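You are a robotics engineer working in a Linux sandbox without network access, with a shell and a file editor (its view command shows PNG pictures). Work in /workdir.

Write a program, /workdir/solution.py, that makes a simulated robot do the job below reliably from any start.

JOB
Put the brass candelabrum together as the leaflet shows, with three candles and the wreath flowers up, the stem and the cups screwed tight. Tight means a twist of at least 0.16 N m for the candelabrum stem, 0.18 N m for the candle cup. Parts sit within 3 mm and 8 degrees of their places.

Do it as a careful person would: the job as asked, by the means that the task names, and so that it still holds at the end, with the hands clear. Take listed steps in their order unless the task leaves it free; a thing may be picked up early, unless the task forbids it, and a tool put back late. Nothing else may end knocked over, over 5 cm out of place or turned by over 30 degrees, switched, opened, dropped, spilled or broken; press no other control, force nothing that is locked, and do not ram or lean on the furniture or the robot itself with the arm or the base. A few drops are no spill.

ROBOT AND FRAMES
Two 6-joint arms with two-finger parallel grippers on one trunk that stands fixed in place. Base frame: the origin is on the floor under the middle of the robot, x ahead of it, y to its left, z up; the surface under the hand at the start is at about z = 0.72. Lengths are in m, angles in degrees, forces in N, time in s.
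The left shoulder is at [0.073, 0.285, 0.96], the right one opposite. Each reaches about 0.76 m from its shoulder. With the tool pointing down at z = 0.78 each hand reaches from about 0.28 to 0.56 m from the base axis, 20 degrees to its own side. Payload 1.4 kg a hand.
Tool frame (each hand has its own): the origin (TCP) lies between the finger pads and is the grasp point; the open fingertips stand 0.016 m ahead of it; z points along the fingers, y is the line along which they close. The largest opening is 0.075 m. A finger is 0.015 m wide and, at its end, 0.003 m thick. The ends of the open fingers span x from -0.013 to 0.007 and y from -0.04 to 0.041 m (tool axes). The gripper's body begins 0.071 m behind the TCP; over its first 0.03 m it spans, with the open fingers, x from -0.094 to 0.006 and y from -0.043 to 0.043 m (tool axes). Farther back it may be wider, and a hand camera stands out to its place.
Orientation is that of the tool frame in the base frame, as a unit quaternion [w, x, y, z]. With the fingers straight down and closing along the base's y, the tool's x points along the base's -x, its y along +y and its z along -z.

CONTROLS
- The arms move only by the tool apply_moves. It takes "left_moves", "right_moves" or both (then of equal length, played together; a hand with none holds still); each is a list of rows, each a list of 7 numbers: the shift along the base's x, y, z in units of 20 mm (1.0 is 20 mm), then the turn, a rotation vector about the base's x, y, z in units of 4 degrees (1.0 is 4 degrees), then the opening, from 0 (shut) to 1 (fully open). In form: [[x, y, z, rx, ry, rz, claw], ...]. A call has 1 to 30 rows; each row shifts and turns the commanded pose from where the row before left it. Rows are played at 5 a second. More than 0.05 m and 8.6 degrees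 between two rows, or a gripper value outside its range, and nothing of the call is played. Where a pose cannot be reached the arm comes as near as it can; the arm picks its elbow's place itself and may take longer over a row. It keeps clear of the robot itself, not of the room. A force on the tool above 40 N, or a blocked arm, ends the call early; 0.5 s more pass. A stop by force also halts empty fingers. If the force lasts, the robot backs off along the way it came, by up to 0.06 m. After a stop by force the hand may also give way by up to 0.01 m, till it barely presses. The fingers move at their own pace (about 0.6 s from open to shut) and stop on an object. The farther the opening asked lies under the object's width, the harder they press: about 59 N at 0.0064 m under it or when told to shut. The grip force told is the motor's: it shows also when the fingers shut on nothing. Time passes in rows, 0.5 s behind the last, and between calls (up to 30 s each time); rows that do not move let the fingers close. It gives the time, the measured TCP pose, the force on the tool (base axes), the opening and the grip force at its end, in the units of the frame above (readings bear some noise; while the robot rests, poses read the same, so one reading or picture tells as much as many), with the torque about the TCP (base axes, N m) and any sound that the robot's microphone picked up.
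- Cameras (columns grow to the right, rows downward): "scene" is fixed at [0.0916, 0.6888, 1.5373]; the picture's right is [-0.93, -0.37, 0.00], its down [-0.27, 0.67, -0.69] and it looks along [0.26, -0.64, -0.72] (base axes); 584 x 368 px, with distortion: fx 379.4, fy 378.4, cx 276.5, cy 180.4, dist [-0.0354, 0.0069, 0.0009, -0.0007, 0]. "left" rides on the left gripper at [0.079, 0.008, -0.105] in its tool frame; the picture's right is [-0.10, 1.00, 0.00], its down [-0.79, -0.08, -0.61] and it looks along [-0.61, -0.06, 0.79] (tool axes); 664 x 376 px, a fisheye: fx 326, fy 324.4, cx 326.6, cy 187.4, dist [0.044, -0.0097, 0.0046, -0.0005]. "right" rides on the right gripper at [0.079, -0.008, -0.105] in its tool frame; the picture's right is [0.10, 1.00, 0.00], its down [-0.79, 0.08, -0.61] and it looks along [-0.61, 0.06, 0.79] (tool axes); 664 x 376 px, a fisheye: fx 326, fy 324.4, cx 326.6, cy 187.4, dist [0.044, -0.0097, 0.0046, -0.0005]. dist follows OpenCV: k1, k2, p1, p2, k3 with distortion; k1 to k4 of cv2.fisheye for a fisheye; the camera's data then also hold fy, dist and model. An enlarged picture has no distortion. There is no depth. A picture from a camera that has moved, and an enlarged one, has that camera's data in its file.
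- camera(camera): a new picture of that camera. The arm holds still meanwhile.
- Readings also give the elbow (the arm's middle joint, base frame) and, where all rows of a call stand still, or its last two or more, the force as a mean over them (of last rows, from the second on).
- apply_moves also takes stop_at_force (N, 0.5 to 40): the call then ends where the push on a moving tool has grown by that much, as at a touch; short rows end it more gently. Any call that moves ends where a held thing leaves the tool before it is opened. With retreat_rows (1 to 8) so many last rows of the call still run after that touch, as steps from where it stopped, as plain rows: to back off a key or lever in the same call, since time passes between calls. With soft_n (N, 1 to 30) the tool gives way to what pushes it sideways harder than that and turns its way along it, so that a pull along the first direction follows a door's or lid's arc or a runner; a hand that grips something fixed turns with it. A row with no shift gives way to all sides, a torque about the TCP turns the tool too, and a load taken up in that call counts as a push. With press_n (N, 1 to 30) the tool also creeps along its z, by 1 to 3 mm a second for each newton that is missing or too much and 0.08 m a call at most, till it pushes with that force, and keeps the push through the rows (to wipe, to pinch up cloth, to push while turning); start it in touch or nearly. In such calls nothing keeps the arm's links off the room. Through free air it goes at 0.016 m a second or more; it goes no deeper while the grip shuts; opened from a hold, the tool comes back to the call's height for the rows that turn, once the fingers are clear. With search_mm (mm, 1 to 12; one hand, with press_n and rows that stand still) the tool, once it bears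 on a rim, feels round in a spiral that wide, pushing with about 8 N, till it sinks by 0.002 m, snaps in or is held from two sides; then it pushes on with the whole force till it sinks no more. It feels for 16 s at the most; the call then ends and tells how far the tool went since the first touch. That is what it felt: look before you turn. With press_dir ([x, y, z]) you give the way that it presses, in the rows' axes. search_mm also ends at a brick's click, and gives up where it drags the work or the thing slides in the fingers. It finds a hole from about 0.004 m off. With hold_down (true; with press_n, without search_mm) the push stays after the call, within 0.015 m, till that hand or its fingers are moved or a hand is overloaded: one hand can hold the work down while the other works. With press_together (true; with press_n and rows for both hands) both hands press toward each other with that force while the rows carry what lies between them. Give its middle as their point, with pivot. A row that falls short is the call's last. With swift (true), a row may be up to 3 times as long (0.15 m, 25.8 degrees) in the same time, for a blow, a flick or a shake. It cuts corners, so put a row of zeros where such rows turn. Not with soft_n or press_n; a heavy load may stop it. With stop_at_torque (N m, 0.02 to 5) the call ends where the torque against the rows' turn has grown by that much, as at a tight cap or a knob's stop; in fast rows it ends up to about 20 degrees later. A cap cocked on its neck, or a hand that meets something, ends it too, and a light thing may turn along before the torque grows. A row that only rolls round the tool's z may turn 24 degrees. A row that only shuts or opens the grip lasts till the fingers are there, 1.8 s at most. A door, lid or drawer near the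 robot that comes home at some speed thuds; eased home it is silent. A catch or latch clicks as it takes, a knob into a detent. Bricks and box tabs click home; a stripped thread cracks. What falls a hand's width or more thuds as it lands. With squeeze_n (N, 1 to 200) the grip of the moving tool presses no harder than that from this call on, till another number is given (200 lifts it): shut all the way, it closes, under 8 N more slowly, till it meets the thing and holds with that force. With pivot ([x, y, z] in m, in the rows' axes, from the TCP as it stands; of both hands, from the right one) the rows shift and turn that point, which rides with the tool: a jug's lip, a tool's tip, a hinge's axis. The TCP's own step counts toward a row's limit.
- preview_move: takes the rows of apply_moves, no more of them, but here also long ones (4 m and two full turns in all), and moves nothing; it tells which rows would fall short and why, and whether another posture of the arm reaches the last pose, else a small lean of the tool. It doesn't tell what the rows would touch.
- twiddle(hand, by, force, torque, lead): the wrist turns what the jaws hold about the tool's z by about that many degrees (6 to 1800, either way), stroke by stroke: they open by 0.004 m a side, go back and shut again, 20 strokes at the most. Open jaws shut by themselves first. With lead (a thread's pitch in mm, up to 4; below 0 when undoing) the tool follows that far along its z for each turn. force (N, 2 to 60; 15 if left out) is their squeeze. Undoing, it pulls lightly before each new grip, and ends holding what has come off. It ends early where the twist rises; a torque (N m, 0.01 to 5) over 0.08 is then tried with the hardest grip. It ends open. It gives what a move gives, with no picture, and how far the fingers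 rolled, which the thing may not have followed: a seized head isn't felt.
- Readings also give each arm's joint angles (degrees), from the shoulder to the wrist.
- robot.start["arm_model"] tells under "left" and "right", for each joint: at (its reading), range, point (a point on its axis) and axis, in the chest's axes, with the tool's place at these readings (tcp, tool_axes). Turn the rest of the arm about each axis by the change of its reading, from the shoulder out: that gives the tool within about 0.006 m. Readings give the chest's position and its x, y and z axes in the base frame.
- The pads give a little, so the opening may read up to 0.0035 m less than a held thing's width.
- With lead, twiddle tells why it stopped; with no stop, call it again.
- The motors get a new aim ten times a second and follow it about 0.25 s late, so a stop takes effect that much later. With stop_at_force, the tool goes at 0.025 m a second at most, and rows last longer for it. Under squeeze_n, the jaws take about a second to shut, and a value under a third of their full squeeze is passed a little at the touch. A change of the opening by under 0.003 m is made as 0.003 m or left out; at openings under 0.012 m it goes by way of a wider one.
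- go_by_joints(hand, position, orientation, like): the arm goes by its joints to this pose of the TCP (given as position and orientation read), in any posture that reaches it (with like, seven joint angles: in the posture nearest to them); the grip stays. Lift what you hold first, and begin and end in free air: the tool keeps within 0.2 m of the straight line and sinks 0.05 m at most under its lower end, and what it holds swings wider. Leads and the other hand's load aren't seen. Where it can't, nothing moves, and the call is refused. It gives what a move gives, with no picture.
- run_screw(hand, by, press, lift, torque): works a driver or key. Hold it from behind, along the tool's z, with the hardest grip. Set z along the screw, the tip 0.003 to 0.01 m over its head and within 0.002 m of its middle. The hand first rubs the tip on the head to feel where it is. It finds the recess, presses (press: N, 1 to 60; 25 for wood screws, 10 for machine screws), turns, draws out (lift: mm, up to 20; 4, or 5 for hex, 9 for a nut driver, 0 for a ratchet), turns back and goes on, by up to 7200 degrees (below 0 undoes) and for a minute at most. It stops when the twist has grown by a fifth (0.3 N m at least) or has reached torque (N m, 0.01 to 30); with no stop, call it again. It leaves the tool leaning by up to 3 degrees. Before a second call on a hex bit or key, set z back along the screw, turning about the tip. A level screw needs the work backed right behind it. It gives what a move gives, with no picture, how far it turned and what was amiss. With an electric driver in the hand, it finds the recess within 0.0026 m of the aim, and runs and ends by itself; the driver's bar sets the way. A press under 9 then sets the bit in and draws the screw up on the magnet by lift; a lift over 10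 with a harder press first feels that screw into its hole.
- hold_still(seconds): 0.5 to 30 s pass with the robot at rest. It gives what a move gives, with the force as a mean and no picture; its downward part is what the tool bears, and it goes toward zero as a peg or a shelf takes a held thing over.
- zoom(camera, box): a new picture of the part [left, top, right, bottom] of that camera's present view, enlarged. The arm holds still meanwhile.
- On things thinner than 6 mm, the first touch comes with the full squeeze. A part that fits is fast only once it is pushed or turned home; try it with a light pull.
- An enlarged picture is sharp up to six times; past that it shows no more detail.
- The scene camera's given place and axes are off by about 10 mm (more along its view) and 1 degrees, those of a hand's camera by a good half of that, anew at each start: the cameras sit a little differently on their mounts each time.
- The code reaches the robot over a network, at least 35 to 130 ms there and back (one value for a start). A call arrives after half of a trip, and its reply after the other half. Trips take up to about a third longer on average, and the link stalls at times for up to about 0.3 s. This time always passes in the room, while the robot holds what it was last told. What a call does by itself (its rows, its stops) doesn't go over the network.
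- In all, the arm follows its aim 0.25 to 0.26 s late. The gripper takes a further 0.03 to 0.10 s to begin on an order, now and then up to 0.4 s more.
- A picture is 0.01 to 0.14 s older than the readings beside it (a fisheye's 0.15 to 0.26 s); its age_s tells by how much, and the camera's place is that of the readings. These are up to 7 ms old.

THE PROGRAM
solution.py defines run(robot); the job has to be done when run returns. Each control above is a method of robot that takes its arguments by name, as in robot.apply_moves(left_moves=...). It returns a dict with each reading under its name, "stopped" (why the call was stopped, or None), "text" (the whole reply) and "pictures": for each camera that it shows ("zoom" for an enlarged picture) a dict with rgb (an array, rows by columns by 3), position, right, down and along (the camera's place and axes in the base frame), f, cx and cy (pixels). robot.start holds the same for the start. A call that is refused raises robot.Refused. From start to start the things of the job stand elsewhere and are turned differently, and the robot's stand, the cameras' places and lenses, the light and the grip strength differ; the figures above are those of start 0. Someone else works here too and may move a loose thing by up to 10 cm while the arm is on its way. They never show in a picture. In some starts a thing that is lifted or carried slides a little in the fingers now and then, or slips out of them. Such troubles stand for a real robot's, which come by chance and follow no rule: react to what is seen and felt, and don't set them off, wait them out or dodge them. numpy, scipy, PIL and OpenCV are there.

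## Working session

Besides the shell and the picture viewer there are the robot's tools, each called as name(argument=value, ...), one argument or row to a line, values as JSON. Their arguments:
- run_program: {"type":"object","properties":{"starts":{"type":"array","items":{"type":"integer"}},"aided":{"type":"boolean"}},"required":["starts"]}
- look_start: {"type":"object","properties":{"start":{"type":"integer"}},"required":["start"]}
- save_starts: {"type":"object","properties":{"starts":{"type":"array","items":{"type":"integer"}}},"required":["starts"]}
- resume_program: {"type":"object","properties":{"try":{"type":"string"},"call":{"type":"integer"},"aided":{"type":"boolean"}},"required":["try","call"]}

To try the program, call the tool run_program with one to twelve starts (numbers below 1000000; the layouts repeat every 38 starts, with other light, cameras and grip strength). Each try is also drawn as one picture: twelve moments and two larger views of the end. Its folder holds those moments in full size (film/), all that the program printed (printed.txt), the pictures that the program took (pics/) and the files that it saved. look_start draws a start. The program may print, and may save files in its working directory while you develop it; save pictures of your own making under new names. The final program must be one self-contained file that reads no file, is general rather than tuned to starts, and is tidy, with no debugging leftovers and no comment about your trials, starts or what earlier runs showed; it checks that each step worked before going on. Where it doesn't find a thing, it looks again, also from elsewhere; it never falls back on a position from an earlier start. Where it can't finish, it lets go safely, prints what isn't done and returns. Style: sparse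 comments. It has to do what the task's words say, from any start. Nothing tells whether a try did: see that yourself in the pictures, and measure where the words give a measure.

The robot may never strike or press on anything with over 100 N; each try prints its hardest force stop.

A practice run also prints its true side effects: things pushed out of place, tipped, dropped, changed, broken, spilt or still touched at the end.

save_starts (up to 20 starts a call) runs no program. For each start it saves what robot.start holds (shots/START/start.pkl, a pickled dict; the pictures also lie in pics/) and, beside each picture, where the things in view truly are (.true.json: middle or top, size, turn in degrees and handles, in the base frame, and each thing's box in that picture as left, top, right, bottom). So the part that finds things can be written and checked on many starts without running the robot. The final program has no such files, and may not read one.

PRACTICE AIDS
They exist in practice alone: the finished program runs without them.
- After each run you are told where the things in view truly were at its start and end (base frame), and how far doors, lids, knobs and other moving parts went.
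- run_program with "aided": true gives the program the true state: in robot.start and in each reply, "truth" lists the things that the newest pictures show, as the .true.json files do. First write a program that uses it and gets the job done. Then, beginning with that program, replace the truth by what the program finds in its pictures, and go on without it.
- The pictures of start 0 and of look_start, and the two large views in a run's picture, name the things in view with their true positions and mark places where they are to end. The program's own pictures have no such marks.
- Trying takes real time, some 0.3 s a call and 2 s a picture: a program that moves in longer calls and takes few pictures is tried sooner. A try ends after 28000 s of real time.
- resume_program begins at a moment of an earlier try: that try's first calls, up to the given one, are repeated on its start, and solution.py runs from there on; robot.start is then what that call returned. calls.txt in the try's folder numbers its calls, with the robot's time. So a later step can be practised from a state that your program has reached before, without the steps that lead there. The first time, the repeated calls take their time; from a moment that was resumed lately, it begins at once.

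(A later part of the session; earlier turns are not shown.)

View /workdir/pics/s.png

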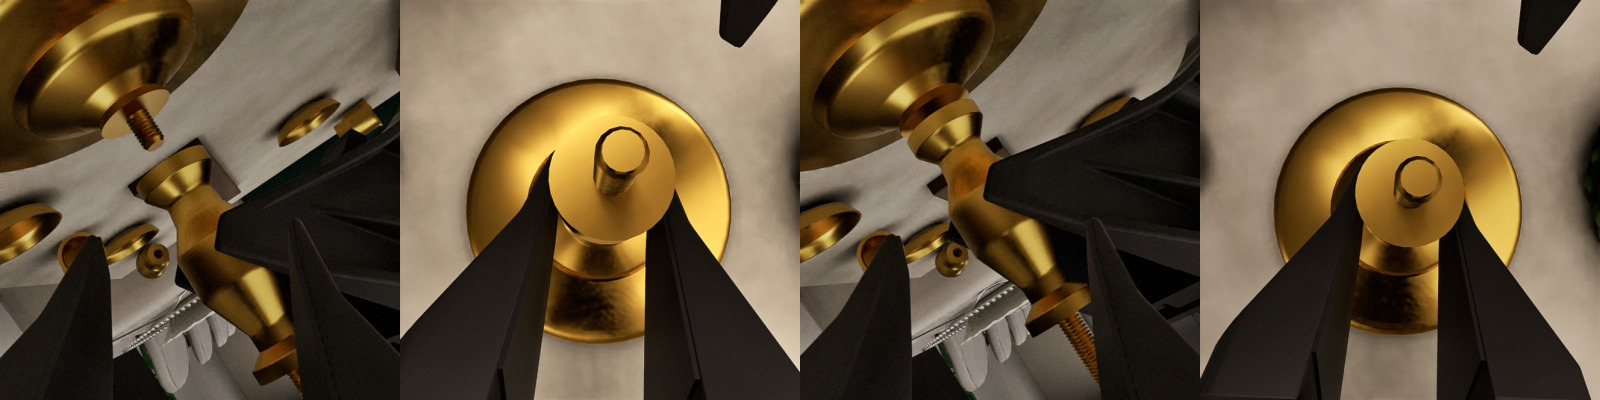

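```bash
cd /workdir && ls && wc -l src/*.py dev/*.py && cat src/a_arm.py
```

```text
dev
pics
runs
shots
solution.py
src
start0
   329 src/a_arm.py
   182 src/b_view.py
   227 src/c_parts.py
   202 src/d_plan.py
   212 src/f_hands.py
   257 src/g_job.py
    75 dev/ba.py
     8 dev/build.py
    36 dev/cam.py
    15 dev/devkit.py
    23 dev/e1.py
     7 dev/e10.py
    24 dev/e11.py
    22 dev/e12.py
    23 dev/e13.py
    14 dev/e14.py
    24 dev/e15.py
    21 dev/e16.py
    25 dev/e17.py
     6 dev/e18.py
    43 dev/e2.py
    42 dev/e3.py
    17 dev/e4.py
     5 dev/e5.py
    16 dev/e6.py
    10 dev/e7.py
    12 dev/e8.py
    15 dev/e9.py
    39 dev/fit.py
    51 dev/jkit.py
    42 dev/kin.py
    20 dev/kin0.py
     5 dev/last.py
    15 dev/lay.py
    52 dev/lib.py
    24 dev/mv0.py
    57 dev/pba.py
    15 dev/plot.py
    24 dev/plotlay.py
    17 dev/sheet.py
    14 dev/t1.py
    13 dev/t10.py
    13 dev/t11.py
    20 dev/t2.py
    16 dev/t3.py
    12 dev/t4.py
     3 dev/t5.py
    47 dev/t6.py
     3 dev/t7.py
    12 dev/t8.py
    14 dev/t9.py
   137 dev/xkit.py
    54 dev/ykit.py
  2611 total
"""Assembles the brass candelabrum: stem, wreath, cross arm, drip pans, cups, candles."""
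import collections
import itertools

import cv2
import numpy as np
from scipy import linalg, ndimage, sparse
from scipy.spatial import ConvexHull
from scipy.spatial.transform import Rotation

TABLE = 0.72
X, Y, Z = np.eye(3)
MM = 0.001
DEG = np.pi / 180


class Trouble(Exception):
    """A step did not work."""


def log(*words):
    print(*words)


def unit(v):
    v = np.asarray(v, float)
    return v / (np.linalg.norm(v, axis=-1, keepdims=True) + 1e-12)


def norm(v):
    return np.linalg.norm(v, axis=-1)


def skew(v):
    m = np.zeros(np.shape(v) + (3,))
    m[..., 2, 1], m[..., 0, 2], m[..., 1, 0] = np.moveaxis(v, -1, 0)
    return m - np.swapaxes(m, -1, -2)


def turn(v):
    v = np.asarray(v, float)
    a = norm(v)[..., None, None] + 1e-12
    k = skew(v) / a
    return np.eye(3) + np.sin(a) * k + (1 - np.cos(a)) * (k @ k)


def turn_of(m):
    return Rotation.from_matrix(m).as_rotvec()


def angle(a, b):
    return np.arccos(np.clip((unit(a) * unit(b)).sum(-1), -1, 1))


def swing(a, b):
    """The shortest turn that takes direction a to b."""
    return turn(unit(np.cross(a, b)) * angle(a, b)[..., None])


def wrap(a):
    return (a + np.pi) % (2 * np.pi) - np.pi


def heading(a):
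    return np.stack([np.cos(a), np.sin(a), 0 * a], -1)


def downward(yaw, pitch=0.0, roll=0.0):
    """Fingers down with the camera facing along yaw; pitch leans the fingertips that way."""
    yaw, pitch, roll = (np.asarray(a, float)[..., None] for a in (yaw, pitch, roll))
    return turn(Z * yaw) @ turn(-Y * pitch) @ turn(X * roll) @ np.diag([-1.0, 1.0, -1.0])


# ---------------------------------------------------------------- arms

LOW = np.array([-100, -70, 28, -87, 10, -117]) * DEG
HIGH = np.array([100, 110, 165, 87, 170, 117]) * DEG
LINK_MASS = np.array([1.4, 1.0, 0.45, 0.4, 0.7])
FLEX = np.array([0.0, 0.057, 0.0, 0.34, 0.47, 0.0]) * DEG
PLAY = np.array([0.14, 0.035, 0.03, 0.02, 0.05, 0.035]) * DEG
DROOP = np.array([0.0, 0.0, 0.0, 0.12, 0.055, 0.03]) * DEG
STIFFNESS = np.array([80, 80, 80, 10, 10, 10])
SAG = np.array([0.0, 0.015, 0.015, 0.0, 0.2, 0.0]) * DEG
LAG = np.array([0.25, 0.05, 0.0, 0.27, 0.36, 0.36]) * DEG
LAG_PER_LOAD = np.array([0.0, 0.094, 0.094, 0.12, 0.35, 0.0]) * DEG
SCATTER = 0.2 * DEG
OPENING = 0.075
MASSES = {"foot": (0.85, 0.006), "stem": (0.275, 0.04), "wreath": (0.02, 0.01), "cross": (0.25, -0.01), "pan": (0.04, 0.003),
          "cup": (0.07, 0.014), "candle": (0.04, 0.05)}
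MOUNTS = {"left": ([0.07945, 0.00727, -0.10703], [-0.49623, -0.54761, 1.60189]),
          "right": ([0.0799, -0.00825, -0.10427], [-0.53334, -0.48399, 1.41573])}


class Chain:
    """Kinematics of one arm; all methods take stacks of postures."""

    def __init__(self, side):
        s = self.side = side
        self.points = np.array([[0.06, 0.3 * s, 0.96], [0.08, 0.3 * s, 0.96], [0.08, 0.3 * s, 1.224],
                                [0.02, 0.3 * s, 1.469], [-0.0195, 0.3 * s, 1.543], [0.02, 0.2647 * s, 1.543]])
        self.axes = np.array([-s * Z, Y, Y, Y, -s * X, Y])
        self.tcp = np.array([0.064, 0.1337 * s, 1.543])
        self.tool = np.array([X, s * Z, -s * Y]).T

    def frames(self, q):
        q = np.asarray(q, float)
        steps = turn(self.axes * q[..., None])
        rot, at = np.eye(3), np.broadcast_to(self.points[0], q.shape[:-1] + (3,))
        points, axes = [], []
        for i, link in enumerate(np.diff(np.vstack([self.points, self.tcp]), axis=0)):
            rot = rot @ steps[..., i, :, :]
            points.append(at)
            axes.append(rot @ self.axes[i])
            at = at + rot @ link
        return at, rot @ self.tool, np.stack(points, -2), np.stack(axes, -2)

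    def pose(self, q):
        return self.frames(q)[:2]

    def jacobian(self, q, point=None):
        p, _, points, axes = self.frames(q)
        p = p if point is None else point
        return np.swapaxes(np.concatenate([np.cross(axes, p[..., None, :] - points), axes], -1), -1, -2)

    def solve(self, p, rot):
        """Joint angles for tool poses, and how far they stay from the joints' limits (below 0: out of reach)."""
        s = self.side
        wrist = p - rot @ [0.044, 0, 0.1663] - self.points[0]
        bearing = np.arctan2(wrist[..., 1], wrist[..., 0])
        m = turn(-Z * bearing[..., None]) @ rot @ self.tool.T
        pitch = np.arctan2(-s * m[..., 0, 1], -s * m[..., 2, 1])
        r = np.hypot(wrist[..., 0], wrist[..., 1]) - 0.02 - 0.074 * np.sin(pitch)
        z = wrist[..., 2] - 0.074 * np.cos(pitch)
        upper, fore, crook = 0.264, np.hypot(0.06, 0.245), np.arctan2(0.06, 0.245)
        elbow = np.arccos(np.clip((r * r + z * z - upper ** 2 - fore ** 2) / (2 * upper * fore), -1, 1))
        shoulder = np.arctan2(r, z) - np.arctan2(fore * np.sin(elbow), upper + fore * np.cos(elbow))
        q = np.stack([-s * bearing, shoulder, elbow + crook, wrap(pitch - shoulder - elbow - crook),
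                      np.arccos(np.clip(m[..., 1, 1], -1, 1)), np.arctan2(-s * m[..., 1, 0], s * m[..., 1, 2])], -1)
        return q, np.minimum(q - LOW, HIGH - q).min(-1)

    def torque(self, q, point, force):
        """The joint torques from a force at a point given in the tool's frame."""
        p, rot, points, axes = self.frames(q)
        return (axes * np.cross((p + rot @ point)[..., None, :] - points, force)).sum(-1)

    def weight(self, q):
        """The joint torques from the arm's own weight."""
        p, rot, points, axes = self.frames(q)
        centres = [(points[..., k, :] + points[..., k + 1, :]) / 2 for k in (1, 2, 3)] + [points[..., 5, :], p + rot @ [-0.03, 0, -0.09]]
        return sum((axes * np.cross(centre[..., None, :] - points, -9.81 * mass * Z)).sum(-1) * (np.arange(6) < k + 2)
                   for k, (centre, mass) in enumerate(zip(centres, LINK_MASS)))


def bend(torque):
    """How far the links give beyond the motors."""
    return FLEX * torque + DROOP * np.tanh(torque / 0.05)


class Arm:
    """One arm. Poses are true ones: the readings corrected by the calibration."""

    def __init__(self, robot, hand):
        self.robot, self.hand = robot, hand
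        self.side = 1 if hand == "left" else -1
        self.chain = Chain(self.side)
        self.zero = np.zeros(6)
        self.eye, self.eye_rot = np.array(MOUNTS[hand][0]), turn(MOUNTS[hand][1])
        self.lens = robot.start["pictures"].get(hand) or robot.camera(camera=hand)["pictures"][hand]
        self.other = None
        self.part = self.hold = None
        self.push = np.zeros(3)
        self.opening = OPENING
        self.play = np.zeros(6)
        self.motor = None
        self.read(robot.start)
        self.resync()

    def read(self, reply):
        def get(name):
            return np.array(reply[f"{self.hand}_{name}"], float)

        q = np.delete(get("joint angles"), 2) * DEG
        p, rot = self.chain.pose(q)
        told = Rotation.from_quat(np.roll(get("orientation"), -1)).as_matrix()
        weight = np.array([1e4] * 3 + [1.7e3] * 3)
        rows = np.vstack([self.chain.jacobian(q) * weight[:, None], 2e3 * np.eye(6)])
        miss = np.r_[get("position") - p, turn_of(told @ rot.T)] * weight
        q = q + np.linalg.lstsq(rows, np.r_[miss, np.zeros(6)], rcond=None)[0]
        if self.motor is not None:
            self.play = np.clip(self.play - (q - self.motor), -PLAY, PLAY)
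        self.motor = q
        self.slack = bend(self.chain.weight(q) + self.burden(q)) + self.play
        self.gap, self.force, self.torque = float(get("finger_gap")), get("contact_force"), get("torque")
        self.grip_force = float(get("grasp_force"))
        self.reply = reply
        if self.part:
            self.part.place(self.hold, *self.pose)

    def burden(self, q):
        """The joint torques from the held part's weight and from what the hand pushes on."""
        if self.hold is None:
            return self.chain.torque(q, np.zeros(3), -self.push)
        mass, height = MASSES[self.hold.kind]
        return self.chain.torque(q, self.hold.at(height), -9.81 * mass * Z) + self.chain.torque(q, self.hold.p, -self.push)

    @property
    def q(self):
        return self.motor + self.zero + self.slack

    @property
    def pose(self):
        return self.chain.pose(self.q)

    @property
    def p(self):
        return self.pose[0]

    @property
    def rot(self):
        return self.pose[1]

    def rows(self, aims):
        p, rot = self.chain.pose(np.vstack([self.aim, aims]))
        steps = np.c_[np.diff(p, axis=0) / 0.02, turn_of(rot[1:] @ np.swapaxes(rot[:-1], 1, 2)) / (4 * DEG)]
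        return [[*step, self.opening / OPENING] for step in steps.tolist()]

    def send(self, rows, **options):
        reply = self.robot.apply_moves(**{f"{self.hand}_moves": rows}, **options)
        self.read(reply)
        return reply["stopped"]

    def resync(self):
        self.aim, self.doubt = self.motor.copy(), np.full(6, SCATTER ** 2)

    def follow(self, path, rest=0, free=True, push=(0, 0, 0), **options):
        """Plays true postures, leading each joint by what its friction, its load and a push at the end take.

        After a move in free air the belief about the commanded posture is corrected by where the joints landed.
        """
        path = np.atleast_2d(path)
        before, self.push = self.burden(path), np.array(push, float)
        burden = before + (self.burden(path) - before) * np.linspace(0, 1, len(path) + 1)[1:, None]
        torque = self.chain.weight(path) + burden
        goals = path - self.zero - bend(torque)
        gives, lags = burden / STIFFNESS + SAG * (torque - burden), LAG + LAG_PER_LOAD * np.abs(torque)
        aims, at, play, way = [], self.motor, self.play, np.zeros(6)
        for goal, give, lag in zip(goals, gives, lags):
            step = goal - (at + play)
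            moves = np.abs(step) > np.where(step * way > 0, 0, 0.1 * DEG)
            way = np.where(moves, np.sign(step), way)
            play = np.where(moves, -way * PLAY, play)
            at = np.where(moves, goal - play, at)
            aims.append(at - give + way * lag)
        moved = np.abs(at - self.motor) > 2 * SCATTER
        aims = self.spread(aims + aims[-1:] * rest)
        for i in range(0, len(aims), 30):
            stopped = self.send(self.rows(aims[i:i + 30]), **options)
            self.aim, self.doubt = aims[i:i + 30][-1], self.doubt + (0.07 * DEG) ** 2
            if stopped:
                self.resync()
                return stopped
        if free:
            miss = self.motor - at
            self.doubt = np.maximum(self.doubt, miss ** 2 / 2 - 2 * SCATTER ** 2)
            gain = (moved | (np.abs(miss) > 2 * SCATTER)) * self.doubt / (self.doubt + SCATTER ** 2)
            self.aim, self.doubt = self.aim + gain * miss, self.doubt * (1 - gain)
        return None

    def spread(self, aims):
        """Splits steps that are too long for one row."""
        out, last = [], self.aim
        for aim in aims:
            (p0, p1), (r0, r1) = self.chain.pose(np.array([last, aim]))
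            n = int(max(norm(p1 - p0) / 0.042, norm(turn_of(r1 @ r0.T)) / (7.5 * DEG))) + 1
            out += list(np.linspace(last, aim, n + 1)[1:])
            last = aim
        return np.array(out)

    def solve(self, p, rot):
        q, room = self.chain.solve(p, rot)
        return q, np.minimum(room, np.minimum(q - self.zero - LOW, HIGH + self.zero - q).min(-1))

    def line(self, p, rot, step=0.02, start=None):
        """Postures along a straight line to a pose, or None if the arm can't follow it."""
        p0, r0 = self.chain.pose(self.q if start is None else start)
        spin = turn_of(rot @ r0.T)
        n = int(max(norm(p - p0) / step, norm(spin) / (step * 4))) + 1
        t = np.arange(1, n + 1)[:, None] / n
        path, room = self.solve(p0 + t * (p - p0), turn(t * spin) @ r0)
        return path if room.min() > -DEG else None

    def move(self, p, rot=None, step=0.02, **options):
        path = self.line(np.asarray(p, float), self.rot if rot is None else rot, step)
        if path is None:
            raise Trouble(f"the {self.hand} hand cannot reach {np.round(p, 3)}")
        return self.follow(path, **options)

    def sweep(self, q, start=None, pace=1.0):
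        """Postures along a straight line in joint space, easing in and out."""
        q0 = self.q if start is None else start
        p, rot = self.chain.pose(np.linspace(q0, q, 9))
        far = norm(np.diff(p, axis=0)).sum() / 0.035
        wide = norm(turn_of(rot[1:] @ np.swapaxes(rot[:-1], 1, 2))).sum() / (7 * DEG)
        n = int(max(far, wide) * 1.25 / pace) + 2
        t = np.arange(1, n + 1) / n
        return q0 + np.outer(t - 0.4 * np.sin(2 * np.pi * t) / (2 * np.pi), q - q0)

    def grip(self, opening, force=None):
        self.opening = float(np.clip(opening, 0, OPENING))
        options = {} if force is None else {"squeeze_n": force}
        return self.send([[0] * 6 + [self.opening / OPENING]] * 2, **options)

    def wait(self, rows=2):
        return self.send([[0] * 6 + [self.opening / OPENING]] * rows)

    def camera(self):
        p, rot = self.pose
        return p + rot @ self.eye, rot @ self.eye_rot

    def look(self):
        return View(self.robot.camera(camera=self.hand)["pictures"][self.hand], self)

    def zoom(self, point, radius):
        """An enlarged picture of what lies within the radius of a point."""
        lens = View(self.lens, self)
        half = np.clip(radius / norm(point - lens.p) * lens.f[0], 56, lens.size[1] / 2 - 2)
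        u, v = np.clip(lens.project(point), half, lens.size - half)
        box = [int(round(k)) for k in (u - half, v - half, u + half, v + half)]
        return View(self.robot.zoom(camera=self.hand, box=box)["pictures"]["zoom"], self)
```

```bash
cd /workdir && cat src/f_hands.py src/g_job.py
```

```text
# ---------------------------------------------------------------- handling

Grip = collections.namedtuple("Grip", "height width force")
GRIPS = {
    "foot": Grip(0.0395, 0.008, 60), "stem": Grip(0.036, 0.029, 60), "wreath": Grip(0.018, 0.022, 6),
    "cross": Grip(0.013, 0.026, 60), "pan": Grip(0.012, 0.053, 20), "cup": Grip(0.021, 0.027, 40),
    "candle": Grip(0.08, 0.022, 18),
}
WREATH_WALL = 0.046
YAWS = np.arange(-180, 180, 10) * DEG
Plan = collections.namedtuple("Plan", "cost arm hold goal")


class Lost(Trouble):
    """A part is not where it was thought to be."""


def lying(yaw):
    along = heading(np.asarray(yaw, float))
    return np.stack([Z + 0 * along, np.cross(along, Z), along], -1)


def opening_for(kind):
    return GRIPS[kind].width + 0.02


def release_for(kind):
    return GRIPS[kind].width + (0.008 if kind == "wreath" else 0.012)


def grasps(part):
    """Tool poses that grip a part across its axis, and what speaks against each."""
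    frame = part.rot
    if part.kind != "cross" and part.axis[2] < 0.98:
        frame = np.c_[unit(Z - part.axis * part.axis[2]), unit(np.cross(part.axis, Z)), part.axis]
    flat = abs(part.axis[2]) < 0.5
    spins = np.array([0, np.pi]) if part.kind == "cross" else YAWS
    spin, tilt = (a.ravel() for a in np.meshgrid(spins, np.arange(-150, 151, 5 if flat or part.kind == "cross" else 10) * DEG))
    rot = frame @ downward(spin, tilt)
    keep = (rot[:, 2, 2] < -np.cos(61 * DEG)) & (np.abs(rot[:, 2, 1]) < np.sin(24 * DEG))
    rot, tilt = rot[keep], tilt[keep]
    p = np.tile(part.at(GRIPS[part.kind].height), (len(rot), 1))
    if part.kind == "wreath":
        p, rot, tilt = np.vstack([p + s * WREATH_WALL * rot[:, :, 1] for s in (1, -1)]), np.vstack([rot, rot]), np.r_[tilt, tilt]
    tips = hand_skin(opening_for(part.kind))
    lift = np.maximum(TABLE + 0.0005 - p[:, 2] - (rot[:, 2] @ tips[tips[:, 2] > 0, :3].T).min(1), 0)
    against = 2.5 * np.abs(rot[:, 2, 1]) + 30 * lift + (0 if flat else 0.3 * np.abs(tilt))
    return p + np.outer(lift, Z), rot, np.where(lift < 0.009, against, np.inf)


def tool_for(hold, p, rot):
    """The tool poses that bring a held part to the given poses."""
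    tool = rot @ hold.rot.T
    return p - tool @ hold.p, tool


class Hands:
    """Both arms, with what is known of the things around them."""

    def __init__(self, robot):
        self.arms = left, right = Arm(robot, "left"), Arm(robot, "right")
        left.other, right.other = right, left
        self.parts, self.fixtures = [], []

    def solids(self, arm, skip=(), other=None):
        parts = [solid for part in self.parts if part not in (*skip, arm.part) for solid in solids_of(part)]
        return self.fixtures + parts + arm_solids(arm.other, other)

    def travel(self, arm, goal, rest=1):
        if np.abs(goal - arm.q).max() < 2 * DEG:
            return
        stops = route(arm, goal, self.solids(arm), hand_skin(arm.gap, arm.hold))
        if stops is None:
            raise Trouble(f"the {arm.hand} arm finds no clear way")
        pace = 0.6 if arm.part and arm.part.kind == "foot" else 1.0
        path = np.vstack([arm.sweep(b, a, pace) for a, b in zip([arm.q, *stops], stops)])
        stopped = arm.follow(path, rest=rest)
        if stopped:
            raise Trouble(f"the {arm.hand} arm was stopped: {stopped}")

    def park(self, arm):
        self.travel(arm, PARK, rest=0)

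    def watch(self, arm, points, bearings=(-np.pi, np.pi), elevations=(35 * DEG, 75 * DEG), skip=(), prefer=None, far=(0.17, 0.32)):
        """Brings a hand's camera to where it sees the points; returns the direction it looks in, or None."""
        q, along, cost = viewpoints(arm, points.mean(0), self.solids(arm), hand_skin(arm.gap, arm.hold), bearings, elevations, far)
        if not len(q):
            return None
        p, rot = arm.chain.pose(q)
        cost = cost + 3 * (1 - in_sight(p + rot @ arm.eye, points, self.solids(arm, skip))) + 0.05 * norm(q - arm.q)
        for k in np.argsort(cost + (prefer(along) if prefer else 0))[:3]:
            if route(arm, q[k], self.solids(arm), hand_skin(arm.gap, arm.hold)) is not None:
                self.travel(arm, q[k], rest=2)
                return along[k]
        return None

    def plan(self, part, p, rot, extra=0.0, arms=None, rise=0.04):
        """The cheapest way to grip a part and bring it to one of the given poses, or None."""
        plans = []
        for arm in arms or self.arms:
            tool_p, tool_rot, against = grasps(part)
            skin = hand_skin(opening_for(part.kind))
            cost = rate(arm, tool_p, tool_rot, self.solids(arm, other=PARK), skin, against, most=1000)
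            holds = {}
            for k in np.argsort(cost)[:np.isfinite(cost).sum()]:
                hold = part.within(tool_p[k], tool_rot[k])
                holds.setdefault((*np.round(hold.axis * 30), round(hold.p[1] / 0.04)), (cost[k], hold))
            if not holds:
                continue
            holds = list(holds.values())
            tools = [tool_for(hold, p, rot) for _, hold in holds]
            before = np.concatenate([np.broadcast_to(c + extra, len(p)) for c, _ in holds])
            cost = rate(arm, *(np.concatenate(a) for a in zip(*tools)), self.solids(arm, [part], PARK), hand_skin(release_for(part.kind)), before, rise)
            k, j = divmod(cost.argmin(), len(p))
            if np.isfinite(cost.min()):
                plans.append(Plan(cost.min(), arm, holds[k][1], Part(part.kind, p[j], rot[j])))
        return min(plans, key=lambda plan: plan.cost, default=None)

    def pick(self, arm, part, hold):
        grip = GRIPS[part.kind]
        self.park(arm.other)
        arm.grip(opening_for(part.kind))
        p, rot = tool_for(hold, part.p, part.rot)
        top = max(piece[:, 2].max() for piece in part.pieces())
        for rise in (np.clip(top + 0.026 - p[2], 0.04, 0.07), 0.04):
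            q, room = arm.solve(p + Z * rise, rot)
            if room > DEG and clearance(arm, q, self.solids(arm), hand_skin(arm.gap)) > 0.002:
                break
        self.travel(arm, q, rest=2)
        before = part.copy()
        self.refine(part, [arm.zoom(part.middle, SIZES[part.kind] + 0.015)])
        if norm(part.middle - before.middle) > 0.006 or angle(part.axis, before.axis) > 10 * DEG:
            return False
        p, rot = tool_for(hold, part.p, part.rot)
        if arm.move(p, rot, step=0.012, rest=1, free=False):
            raise Trouble(f"the hand met something on its way to the {part.kind}")
        if norm(arm.p - p) > 0.0025:
            arm.move(p, rot, rest=1, free=False)
        log("pick", part.kind, arm.hand, (arm.p - p) * 1e3, "tilt", np.round(angle(hold.axis, -Z) / DEG), hold.p)
        if norm(arm.p - p) < 0.006:
            arm.grip(0, grip.force)
            arm.wait(3)
        log("  gap", arm.gap, arm.grip_force)
        if abs(arm.gap - grip.width) < (0.012 if part.kind == "wreath" else 0.004):
            seen = part.within(*arm.pose)
            spin = swing(seen.axis, seen.axis * [1, 0, 1])
            centre = seen.at(grip.height) * [1, 0, 1] + Y * hold.at(grip.height)[1]
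            arm.part, arm.hold = part, Part(part.kind, centre - spin @ seen.axis * grip.height, spin @ seen.rot)
        else:
            arm.grip(opening_for(part.kind))
        arm.move(p + Z * 0.04, rot, step=0.01, rest=1)
        if not self.holds(arm):
            raise Lost(f"the {part.kind} did not come along")
        return True

    def holds(self, arm):
        if arm.part and arm.gap < GRIPS[arm.part.kind].width * 0.5:
            arm.part = arm.hold = None
        return arm.part is not None

    def bring(self, arm, goal, rise):
        """Carries the held part to above its goal."""
        q, room = arm.solve(*tool_for(arm.hold, goal.p + Z * rise, goal.rot))
        if room < 0:
            raise Trouble(f"the {arm.hand} arm can't bring the {goal.kind} to its place")
        self.travel(arm, q)
        if not self.holds(arm):
            raise Lost(f"the {goal.kind} slipped out on the way")

    def let_go(self, arm):
        part, arm.part, arm.hold = arm.part, None, None
        arm.follow(arm.q, free=False)
        arm.grip(max(release_for(part.kind), arm.gap + 0.008))
        self.withdraw(arm)

    def withdraw(self, arm):
        """Takes the open hand away from what is between its fingers."""
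        p, rot = arm.pose
        ways = []
        for way in (Z, unit(Z - rot[:, 2]), -rot[:, 2]):
            for far in (0.045, 0.025):
                path = arm.line(p + way * far, rot, 0.012)
                if path is not None:
                    free = np.minimum(clearance(arm, path, self.solids(arm), hand_skin(arm.gap)), 0.012)
                    ways.append((-free.mean() - 0.1 * far, len(ways), path))
        if ways:
            arm.follow(min(ways)[2])

    def set_down(self, arm, goal):
        self.bring(arm, goal, 0.035)
        arm.move(*tool_for(arm.hold, goal.p + Z * 0.006, goal.rot), step=0.01)
        arm.move(*tool_for(arm.hold, goal.p - Z * 0.002, goal.rot), step=0.004, rest=1, free=False)
        part = arm.part
        part.p[2] = goal.p[2]
        self.let_go(arm)
        part.rot = swing(part.axis, part.axis * [1, 1, 0] if abs(goal.axis[2]) < 0.5 else Z) @ part.rot

    def refine(self, part, views):
        """Corrects the pose of a part that is at rest."""
        trial = part.copy()
        near = [other for other in self.parts if other is not part and norm(other.p - part.p) < 0.2]
        yaw = 0.3 if part.kind == "cross" or part.axis[2] < 0.98 else 1e-3
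        (score, _), = fit([trial], views, [[0.01, 0.01, 4e-4, 0.004, 0.004, yaw]], near)
        log("  refine", part.kind, round(score, 2), (trial.middle - part.middle) * 1e3)
        if score < 0.4:
            raise Lost(f"the {part.kind} is not where it was")
        part.p, part.rot = trial.p, trial.rot


SIZES = {"foot": 0.062, "stem": 0.055, "wreath": 0.06, "cross": 0.1, "pan": 0.028, "cup": 0.024, "candle": 0.056}


# ---------------------------------------------------------------- the job

PITCH = 0.00125
CROSS_HEIGHT = 0.099
STUD_FEET = {0: 0.02, 1: -0.004, -1: -0.004}
ON_STUD = {"pan": 0.0, "cup": 0.002, "candle": 0.014}
SLIDE = {"stem": 0.008, "wreath": 0.006, "cross": 0.029, "pan": 0.009, "cup": 0.004, "candle": 0.022}
THREAD = {"stem": 0.004, "cup": 0.004}
SHORT = {**THREAD, "wreath": 0.005}
KNOBS = {"stem": (0.076, 0.026), "cup": (0.034, 0.0296)}


class Job(Hands):
    def __init__(self, robot):
        super().__init__(robot)
        self.foot = None
        self.mounted = {}

    def seat(self, kind, stud=0):
        """Where a part belongs, in the frame of the foot, whose x runs along the cross arm."""
        if kind in ON_STUD:
            return X * SPAN * stud + Z * (CROSS_HEIGHT + STUD_FEET[stud] + ON_STUD[kind])
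        return Z * {"stem": 0.024, "wreath": 0.006, "cross": CROSS_HEIGHT}[kind]

    def place_of(self, kind, stud=0):
        return self.foot.p + self.foot.rot @ self.seat(kind, stud)

    def line_up(self):
        for (kind, stud), part in self.mounted.items():
            part.p, part.rot = self.place_of(kind, stud), self.foot.rot

    def built(self):
        """The brass that has been put together, as one part."""
        shape = [piece + self.seat(*key) for key in self.mounted if key[0] != "wreath" for piece in SHAPES[key[0]]]
        return Part("foot", self.foot.p, self.foot.rot, SHAPES["foot"] + shape)

    def measure(self, views, arm):
        """Finds the held part and the candelabrum in a picture of each hand."""
        part = arm.part
        built, seen = self.built(), part.copy()
        others = [other for other in self.parts if other not in (part, self.foot, *self.mounted.values()) or other.kind == "wreath" and other is not part]
        yaw = 0.08 if ("cross", 0) in self.mounted else 1e-3
        tool = linalg.block_diag(arm.rot, arm.rot)
        in_jaws = tool * np.array([3e-3, 3e-4, 3e-3, 0.015, 0.08, 0.015]) ** 2 @ tool.T
        (score, _), (base, _) = fit([seen, built], views, [in_jaws, [0.004, 0.004, 0.002, 0.008, 0.008, yaw]], others,
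                                    loose=[1e-5 if v.hand == arm.hand else 2.5e-3 for v in views])
        log("  measure", part.kind, round(score, 2), round(base, 2), (seen.middle - part.middle) @ arm.rot * 1e3, np.round(turn_of(seen.rot @ part.rot.T) @ arm.rot / DEG, 1),
            "base", (built.p - self.foot.p) * 1e3, np.round(turn_of(built.rot @ self.foot.rot.T) / DEG, 1))
        if base < 0.35:
            raise Lost("the candelabrum is not where it was")
        self.foot.p, self.foot.rot = built.p, built.rot
        self.line_up()
        if score > 0.35:
            arm.hold = seen.within(*arm.pose)
            part.place(arm.hold, *arm.pose)
        return seen, score

    def second_view(self, arm, target, radius):
        """Sets the other hand's camera to look across the jaws at a point."""
        points = np.vstack([ring(target + Z * h, Z, 0.016, 4) for h in (-0.012, 0.004)])
        jaws = arm.rot[:, 1]
        skip = [arm.part, self.foot, *self.mounted.values()]
        self.watch(arm.other, points, elevations=(8 * DEG, 45 * DEG), skip=skip, prefer=lambda along: 2.5 * (1 - np.abs(along @ jaws)) - 2 * along[:, 2])

    def aim_held(self, arm, p, axis=Z):
        part = arm.part
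        return tool_for(arm.hold, p, swing(part.axis, axis) @ part.rot)

    def insert(self, arm, kind, stud):
        """Lowers the held part onto its stud or into its cup."""
        part = arm.part
        depth = SLIDE[kind] + (0.003 if kind == "pan" and stud else 0)

        def mouth():
            return self.place_of(kind, stud) + Z * (depth + SHORT.get(kind, 0))

        arm.move(*self.aim_held(arm, mouth() + Z * 0.008), step=0.01, rest=1)
        self.second_view(arm, mouth(), 0)
        if kind == "wreath":
            seen, score = self.measure([keep(hand.zoom(mouth(), 0.075), "insert") for hand in self.arms], arm)
            arm.move(*self.aim_held(arm, mouth() - Z * depth), step=0.002, rest=1, free=False)
            log("  down", (part.p - mouth()) * 1e3, arm.force, depth)
            return
        grid = np.stack(np.meshgrid(*[np.arange(-0.005, 0.0051, 0.0004)] * 2, 0.0), -1)[:, :, 0]
        for attempt in range(30):
            if attempt % 10 == 0:
                self.measure([keep(hand.zoom(mouth() + Z * part.height / 4, max(SIZES[kind], 0.045) + 0.005), "insert") for hand in self.arms], arm)
                chance = (1 + (norm(grid) / (0.002 + 5e-5 * attempt)) ** 2) ** -3
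            aim = mouth() + grid.reshape(-1, 3)[ndimage.gaussian_filter(chance, 2).argmax()]
            arm.move(*self.aim_held(arm, aim + Z * 0.003), step=0.002, rest=1)
            arm.move(*self.aim_held(arm, aim - Z * min(depth + 0.003, 0.007)), step=0.0015, rest=1, free=False)
            log("  peck", (aim - mouth())[:2] * 1e3, (part.p - mouth()) * 1e3, arm.force)
            if part.p[2] < mouth()[2] - 0.003:
                arm.move(*self.aim_held(arm, np.r_[part.p[:2], mouth()[2] - depth]), step=0.002, rest=1, free=False, push=-2 * Z)
                log("  down", (part.p - mouth()) * 1e3, arm.force, depth)
                seen, score = self.measure([keep(hand.zoom(mouth() + Z * part.height / 4, max(SIZES[kind], 0.045) + 0.005), "down") for hand in self.arms], arm)
                log("  seen down", (seen.p - mouth()) * 1e3)
                return
            chance *= 1 - 0.85 * (norm((mouth() + grid - part.p)[..., :2]) < 0.001)
            arm.move(*self.aim_held(arm, np.r_[part.p[:2], mouth()[2] + 0.007]), step=0.004)
        raise Trouble(f"the {kind} does not go on")

    def goals(self, kind, stud):
        rot = turn(np.outer(YAWS, Z))
        return np.tile(self.place_of(kind, stud) + Z * SHORT.get(kind, 0), (len(rot), 1)), rot

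    def spots(self, part, radius):
        """Free places on the table, with how free each is."""
        grid = self.cloth
        room = distance(grid + Z * 0.006, self.fixtures + [s for other in self.parts if other is not part for s in solids_of(other)], radius + 0.04)
        return grid[room > radius], room[room > radius] - radius

    def restage(self, part, p, rot):
        """A plan to lay a part down where it can be gripped so as to bring it to one of the poses."""
        rng = np.random.default_rng(2)
        spots, free = self.spots(part, SIZES[part.kind] + 0.008)
        flat = part.axis[2] < 0.5
        sample_part = Part(part.kind, Z * (TABLE + (part.shape[0][:, :2].max() if False else REST[part.kind] if flat else 0)), lying(0) if flat else np.eye(3))
        tool_p, tool_rot, against = grasps(sample_part)
        found = []
        for arm in self.arms:
            skin, solids = hand_skin(opening_for(part.kind)), self.solids(arm, [part], PARK)
            usable = [k for k in np.flatnonzero(np.isfinite(against) & (np.abs(tool_rot[:, 2, 1]) < 0.01)) if flat or abs(tool_rot[k, 1, 1] - 1) < 1e-3]
            holds = [sample_part.within(tool_p[k], tool_rot[k]) for k in usable]
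            after = np.array([rate(arm, *tool_for(hold, p, rot), solids, skin).min() for hold in holds]) + against[usable]
            for k in np.flatnonzero(np.isfinite(after)):
                pick, yaw = rng.integers(len(spots), size=500), rng.uniform(-np.pi, np.pi, 500)
                rots = turn(np.outer(yaw, Z)) @ sample_part.rot
                places = spots[pick] + (sample_part.p[2] - TABLE) * Z - flat * rots[:, :, 2] * part.height / 2
                extra = after[k] + 0.5 * np.clip(1 - free[pick] / 0.03, 0, 1) ** 2
                cost = rate(arm, *tool_for(holds[k], places, rots), solids, skin + [0, 0, 0, 0.003] * (skin[:, 3:] > 0.0025), extra, most=60)
                found += [(cost[j], places[j], rots[j]) for j in np.flatnonzero(np.isfinite(cost))]
        if not found:
            return None
        cost, places, rots = (np.array(a) for a in zip(*sorted(found, key=lambda f: f[0])[:300]))
        if flat:
            part.rot = lying(np.arctan2(part.axis[1], part.axis[0]))
        return self.plan(part, places, rots, 1.5 * cost)

    def fetch(self, kind, stud):
        """Picks up a loose part of a kind; returns the arm and the pose it is to be brought to."""
        for _ in range(5):
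            p, rot = self.goals(kind, stud)
            loose = [part for part in self.parts if part.kind == kind and part not in self.mounted.values()]
            plans = [(self.plan(part, p, rot, self.extra(kind), rise=self.rise(kind)), part) for part in loose]
            plans = [pair for pair in plans if pair[0]]
            if plans:
                plan, part = min(plans, key=lambda pair: pair[0].cost)
                log("plan", kind, stud, round(plan.cost, 2), plan.arm.hand)
                if self.pick(plan.arm, part, plan.hold):
                    return plan.arm, plan.goal
                continue
            for part in loose:
                plan = self.restage(part, p, rot)
                if plan:
                    log("restage", kind, round(plan.cost, 2), plan.arm.hand, plan.goal.p, plan.goal.axis)
                    if self.pick(plan.arm, part, plan.hold):
                        self.set_down(plan.arm, plan.goal)
                    break
            else:
                raise Trouble(f"neither hand can bring a {kind} to its place")
        raise Trouble(f"the {kind} could not be picked up")

    def rise(self, kind):
        return 0.135 if kind == "wreath" else 0.02 + SLIDE[kind]

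    def extra(self, kind):
        if kind != "cross":
            return 0.0
        ends = [self.place_of("cup") + s * SPAN * heading(YAWS) for s in (1, -1)]
        return sum(np.minimum(*(self.screwing_cost(arm, end) for arm in self.arms)) for end in ends)

    def screwing_cost(self, arm, p):
        """How ill places suit an arm for turning a part from above."""
        rot = downward(YAWS)
        p = (p + Z * 0.035)[:, None] + 0 * rot[:, 0]
        q, room = arm.solve(p, np.broadcast_to(rot, p.shape + (3,)))
        good = (room > 5 * DEG) & (p[..., 0] - 0.125 * np.maximum(np.cos(YAWS), 0.8 * -np.cos(YAWS)) > 0.13)
        return np.clip(3 - good.sum(1) / 6, 0, 3) ** 2 + 3 * norm(p[:, 0, :2] - arm.chain.points[0, :2] - 0) * 0 + 0.5 * (arm.side > 0)

    def screw(self, kind, stud):
        part = self.mounted[kind, stud]
        height, width = KNOBS[kind]
        gap = width + 0.014
        choices = []
        for arm in self.arms:
            p = np.tile(self.place_of(kind, stud) + Z * height, (72, 1))
            yaws = arm.side * -arm.chain.solve(p[0], downward(0))[0][0] + np.arange(-180, 180, 5) * DEG
            ok = np.isfinite(rate(arm, p, downward(yaws), self.solids(arm, [part], PARK), hand_skin(gap) + [0, 0, 0, 0.003], rise=0.035))
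            runs, count = ndimage.label(ok)
            for k in range(1, count + 1):
                span = yaws[runs == k]
                trim = max(np.ptp(span) - 190 * DEG, 0) / 2
                choices.append((np.ptp(span), arm.side, arm, span[-1] - trim, span[0] + trim))
        if not choices or max(choices)[0] < 40 * DEG:
            raise Trouble(f"neither hand can turn the {kind}")
        _, _, arm, first, last = max(choices)
        log("screw", kind, arm.hand, first / DEG, last / DEG)
        self.park(arm.other)
        arm.grip(gap)
        self.travel(arm, arm.solve(self.place_of(kind, stud) + Z * (height + 0.035), downward(first))[0], rest=2)
        turned = 0.0

        def roll(start, end, step, press=0.0, **options):
            yaws = np.linspace(start, end, int(abs(end - start) / step) + 2)[1:]
            lift = THREAD[kind] - np.minimum(turned / (2 * np.pi) * PITCH, THREAD[kind])
            path, _ = arm.solve(np.tile(self.place_of(kind, stud) + Z * (height + lift), (len(yaws), 1)), downward(yaws))
            stopped = arm.follow(path, push=-press * Z, **options)
            return stopped, end + wrap(np.arctan2(-arm.rot[1, 0], -arm.rot[0, 0]) - end - np.pi / 2 * np.sign(start - end)) + np.pi / 2 * np.sign(start - end)

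        arm.move(self.place_of(kind, stud) + Z * (height + THREAD[kind]), downward(first), step=0.012, rest=1)
        while turned < 6 * 2 * np.pi:
            arm.grip(0, 20)
            arm.wait(2)
            stopped, yaw = roll(first, last, 7 * DEG, free=False, stop_at_torque=0.1)
            turned += first - yaw
            log("  stroke", bool(stopped), round(turned / DEG), arm.gap, arm.torque, arm.force, (arm.p - self.place_of(kind, stud) - Z * height) * 1e3)
            if stopped:
                if yaw - last < 38 * DEG:
                    arm.grip(gap)
                    _, yaw = roll(yaw, min(first, last + 70 * DEG), 7 * DEG)
                arm.grip(0, 50)
                press = 2 if stud else 14
                roll(yaw, yaw - DEG, 0.3 * DEG, press, free=False)
                start = yaw
                stopped, yaw = roll(start - DEG, start - 36 * DEG, 1.25 * DEG, press, free=False, stop_at_torque=0.33)
                turned += start - yaw
                log("  tighten", stopped, round((start - yaw) / DEG), arm.gap, arm.torque, arm.force)
                if stopped:
                    break
                roll(yaw, yaw, DEG, free=False)
            arm.grip(gap)
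            roll(yaw, first, 7 * DEG)
        arm.grip(gap)
        self.withdraw(arm)

    def install(self, kind, stud=0):
        arm, goal = self.fetch(kind, stud)
        part = arm.part
        self.bring(arm, goal, self.rise(kind))
        self.insert(arm, kind, stud)
        if kind == "cross":
            self.foot.rot = swing(part.axis, self.foot.axis) @ part.rot
        self.mounted[kind, stud] = part
        self.let_go(arm)
        self.line_up()
        part.p = part.p + Z * THREAD.get(kind, 0)
        keep(arm.other.zoom(part.middle, SIZES[kind] + 0.02), "placed")
        if kind in THREAD:
            self.screw(kind, stud)
        self.line_up()


REST = {"stem": 0.0145, "cup": 0.0142, "candle": 0.011}
STEPS = [("stem", 0), ("wreath", 0), ("cross", 0)] + [(kind, stud) for kind in ON_STUD for stud in (1, -1, 0)]
```

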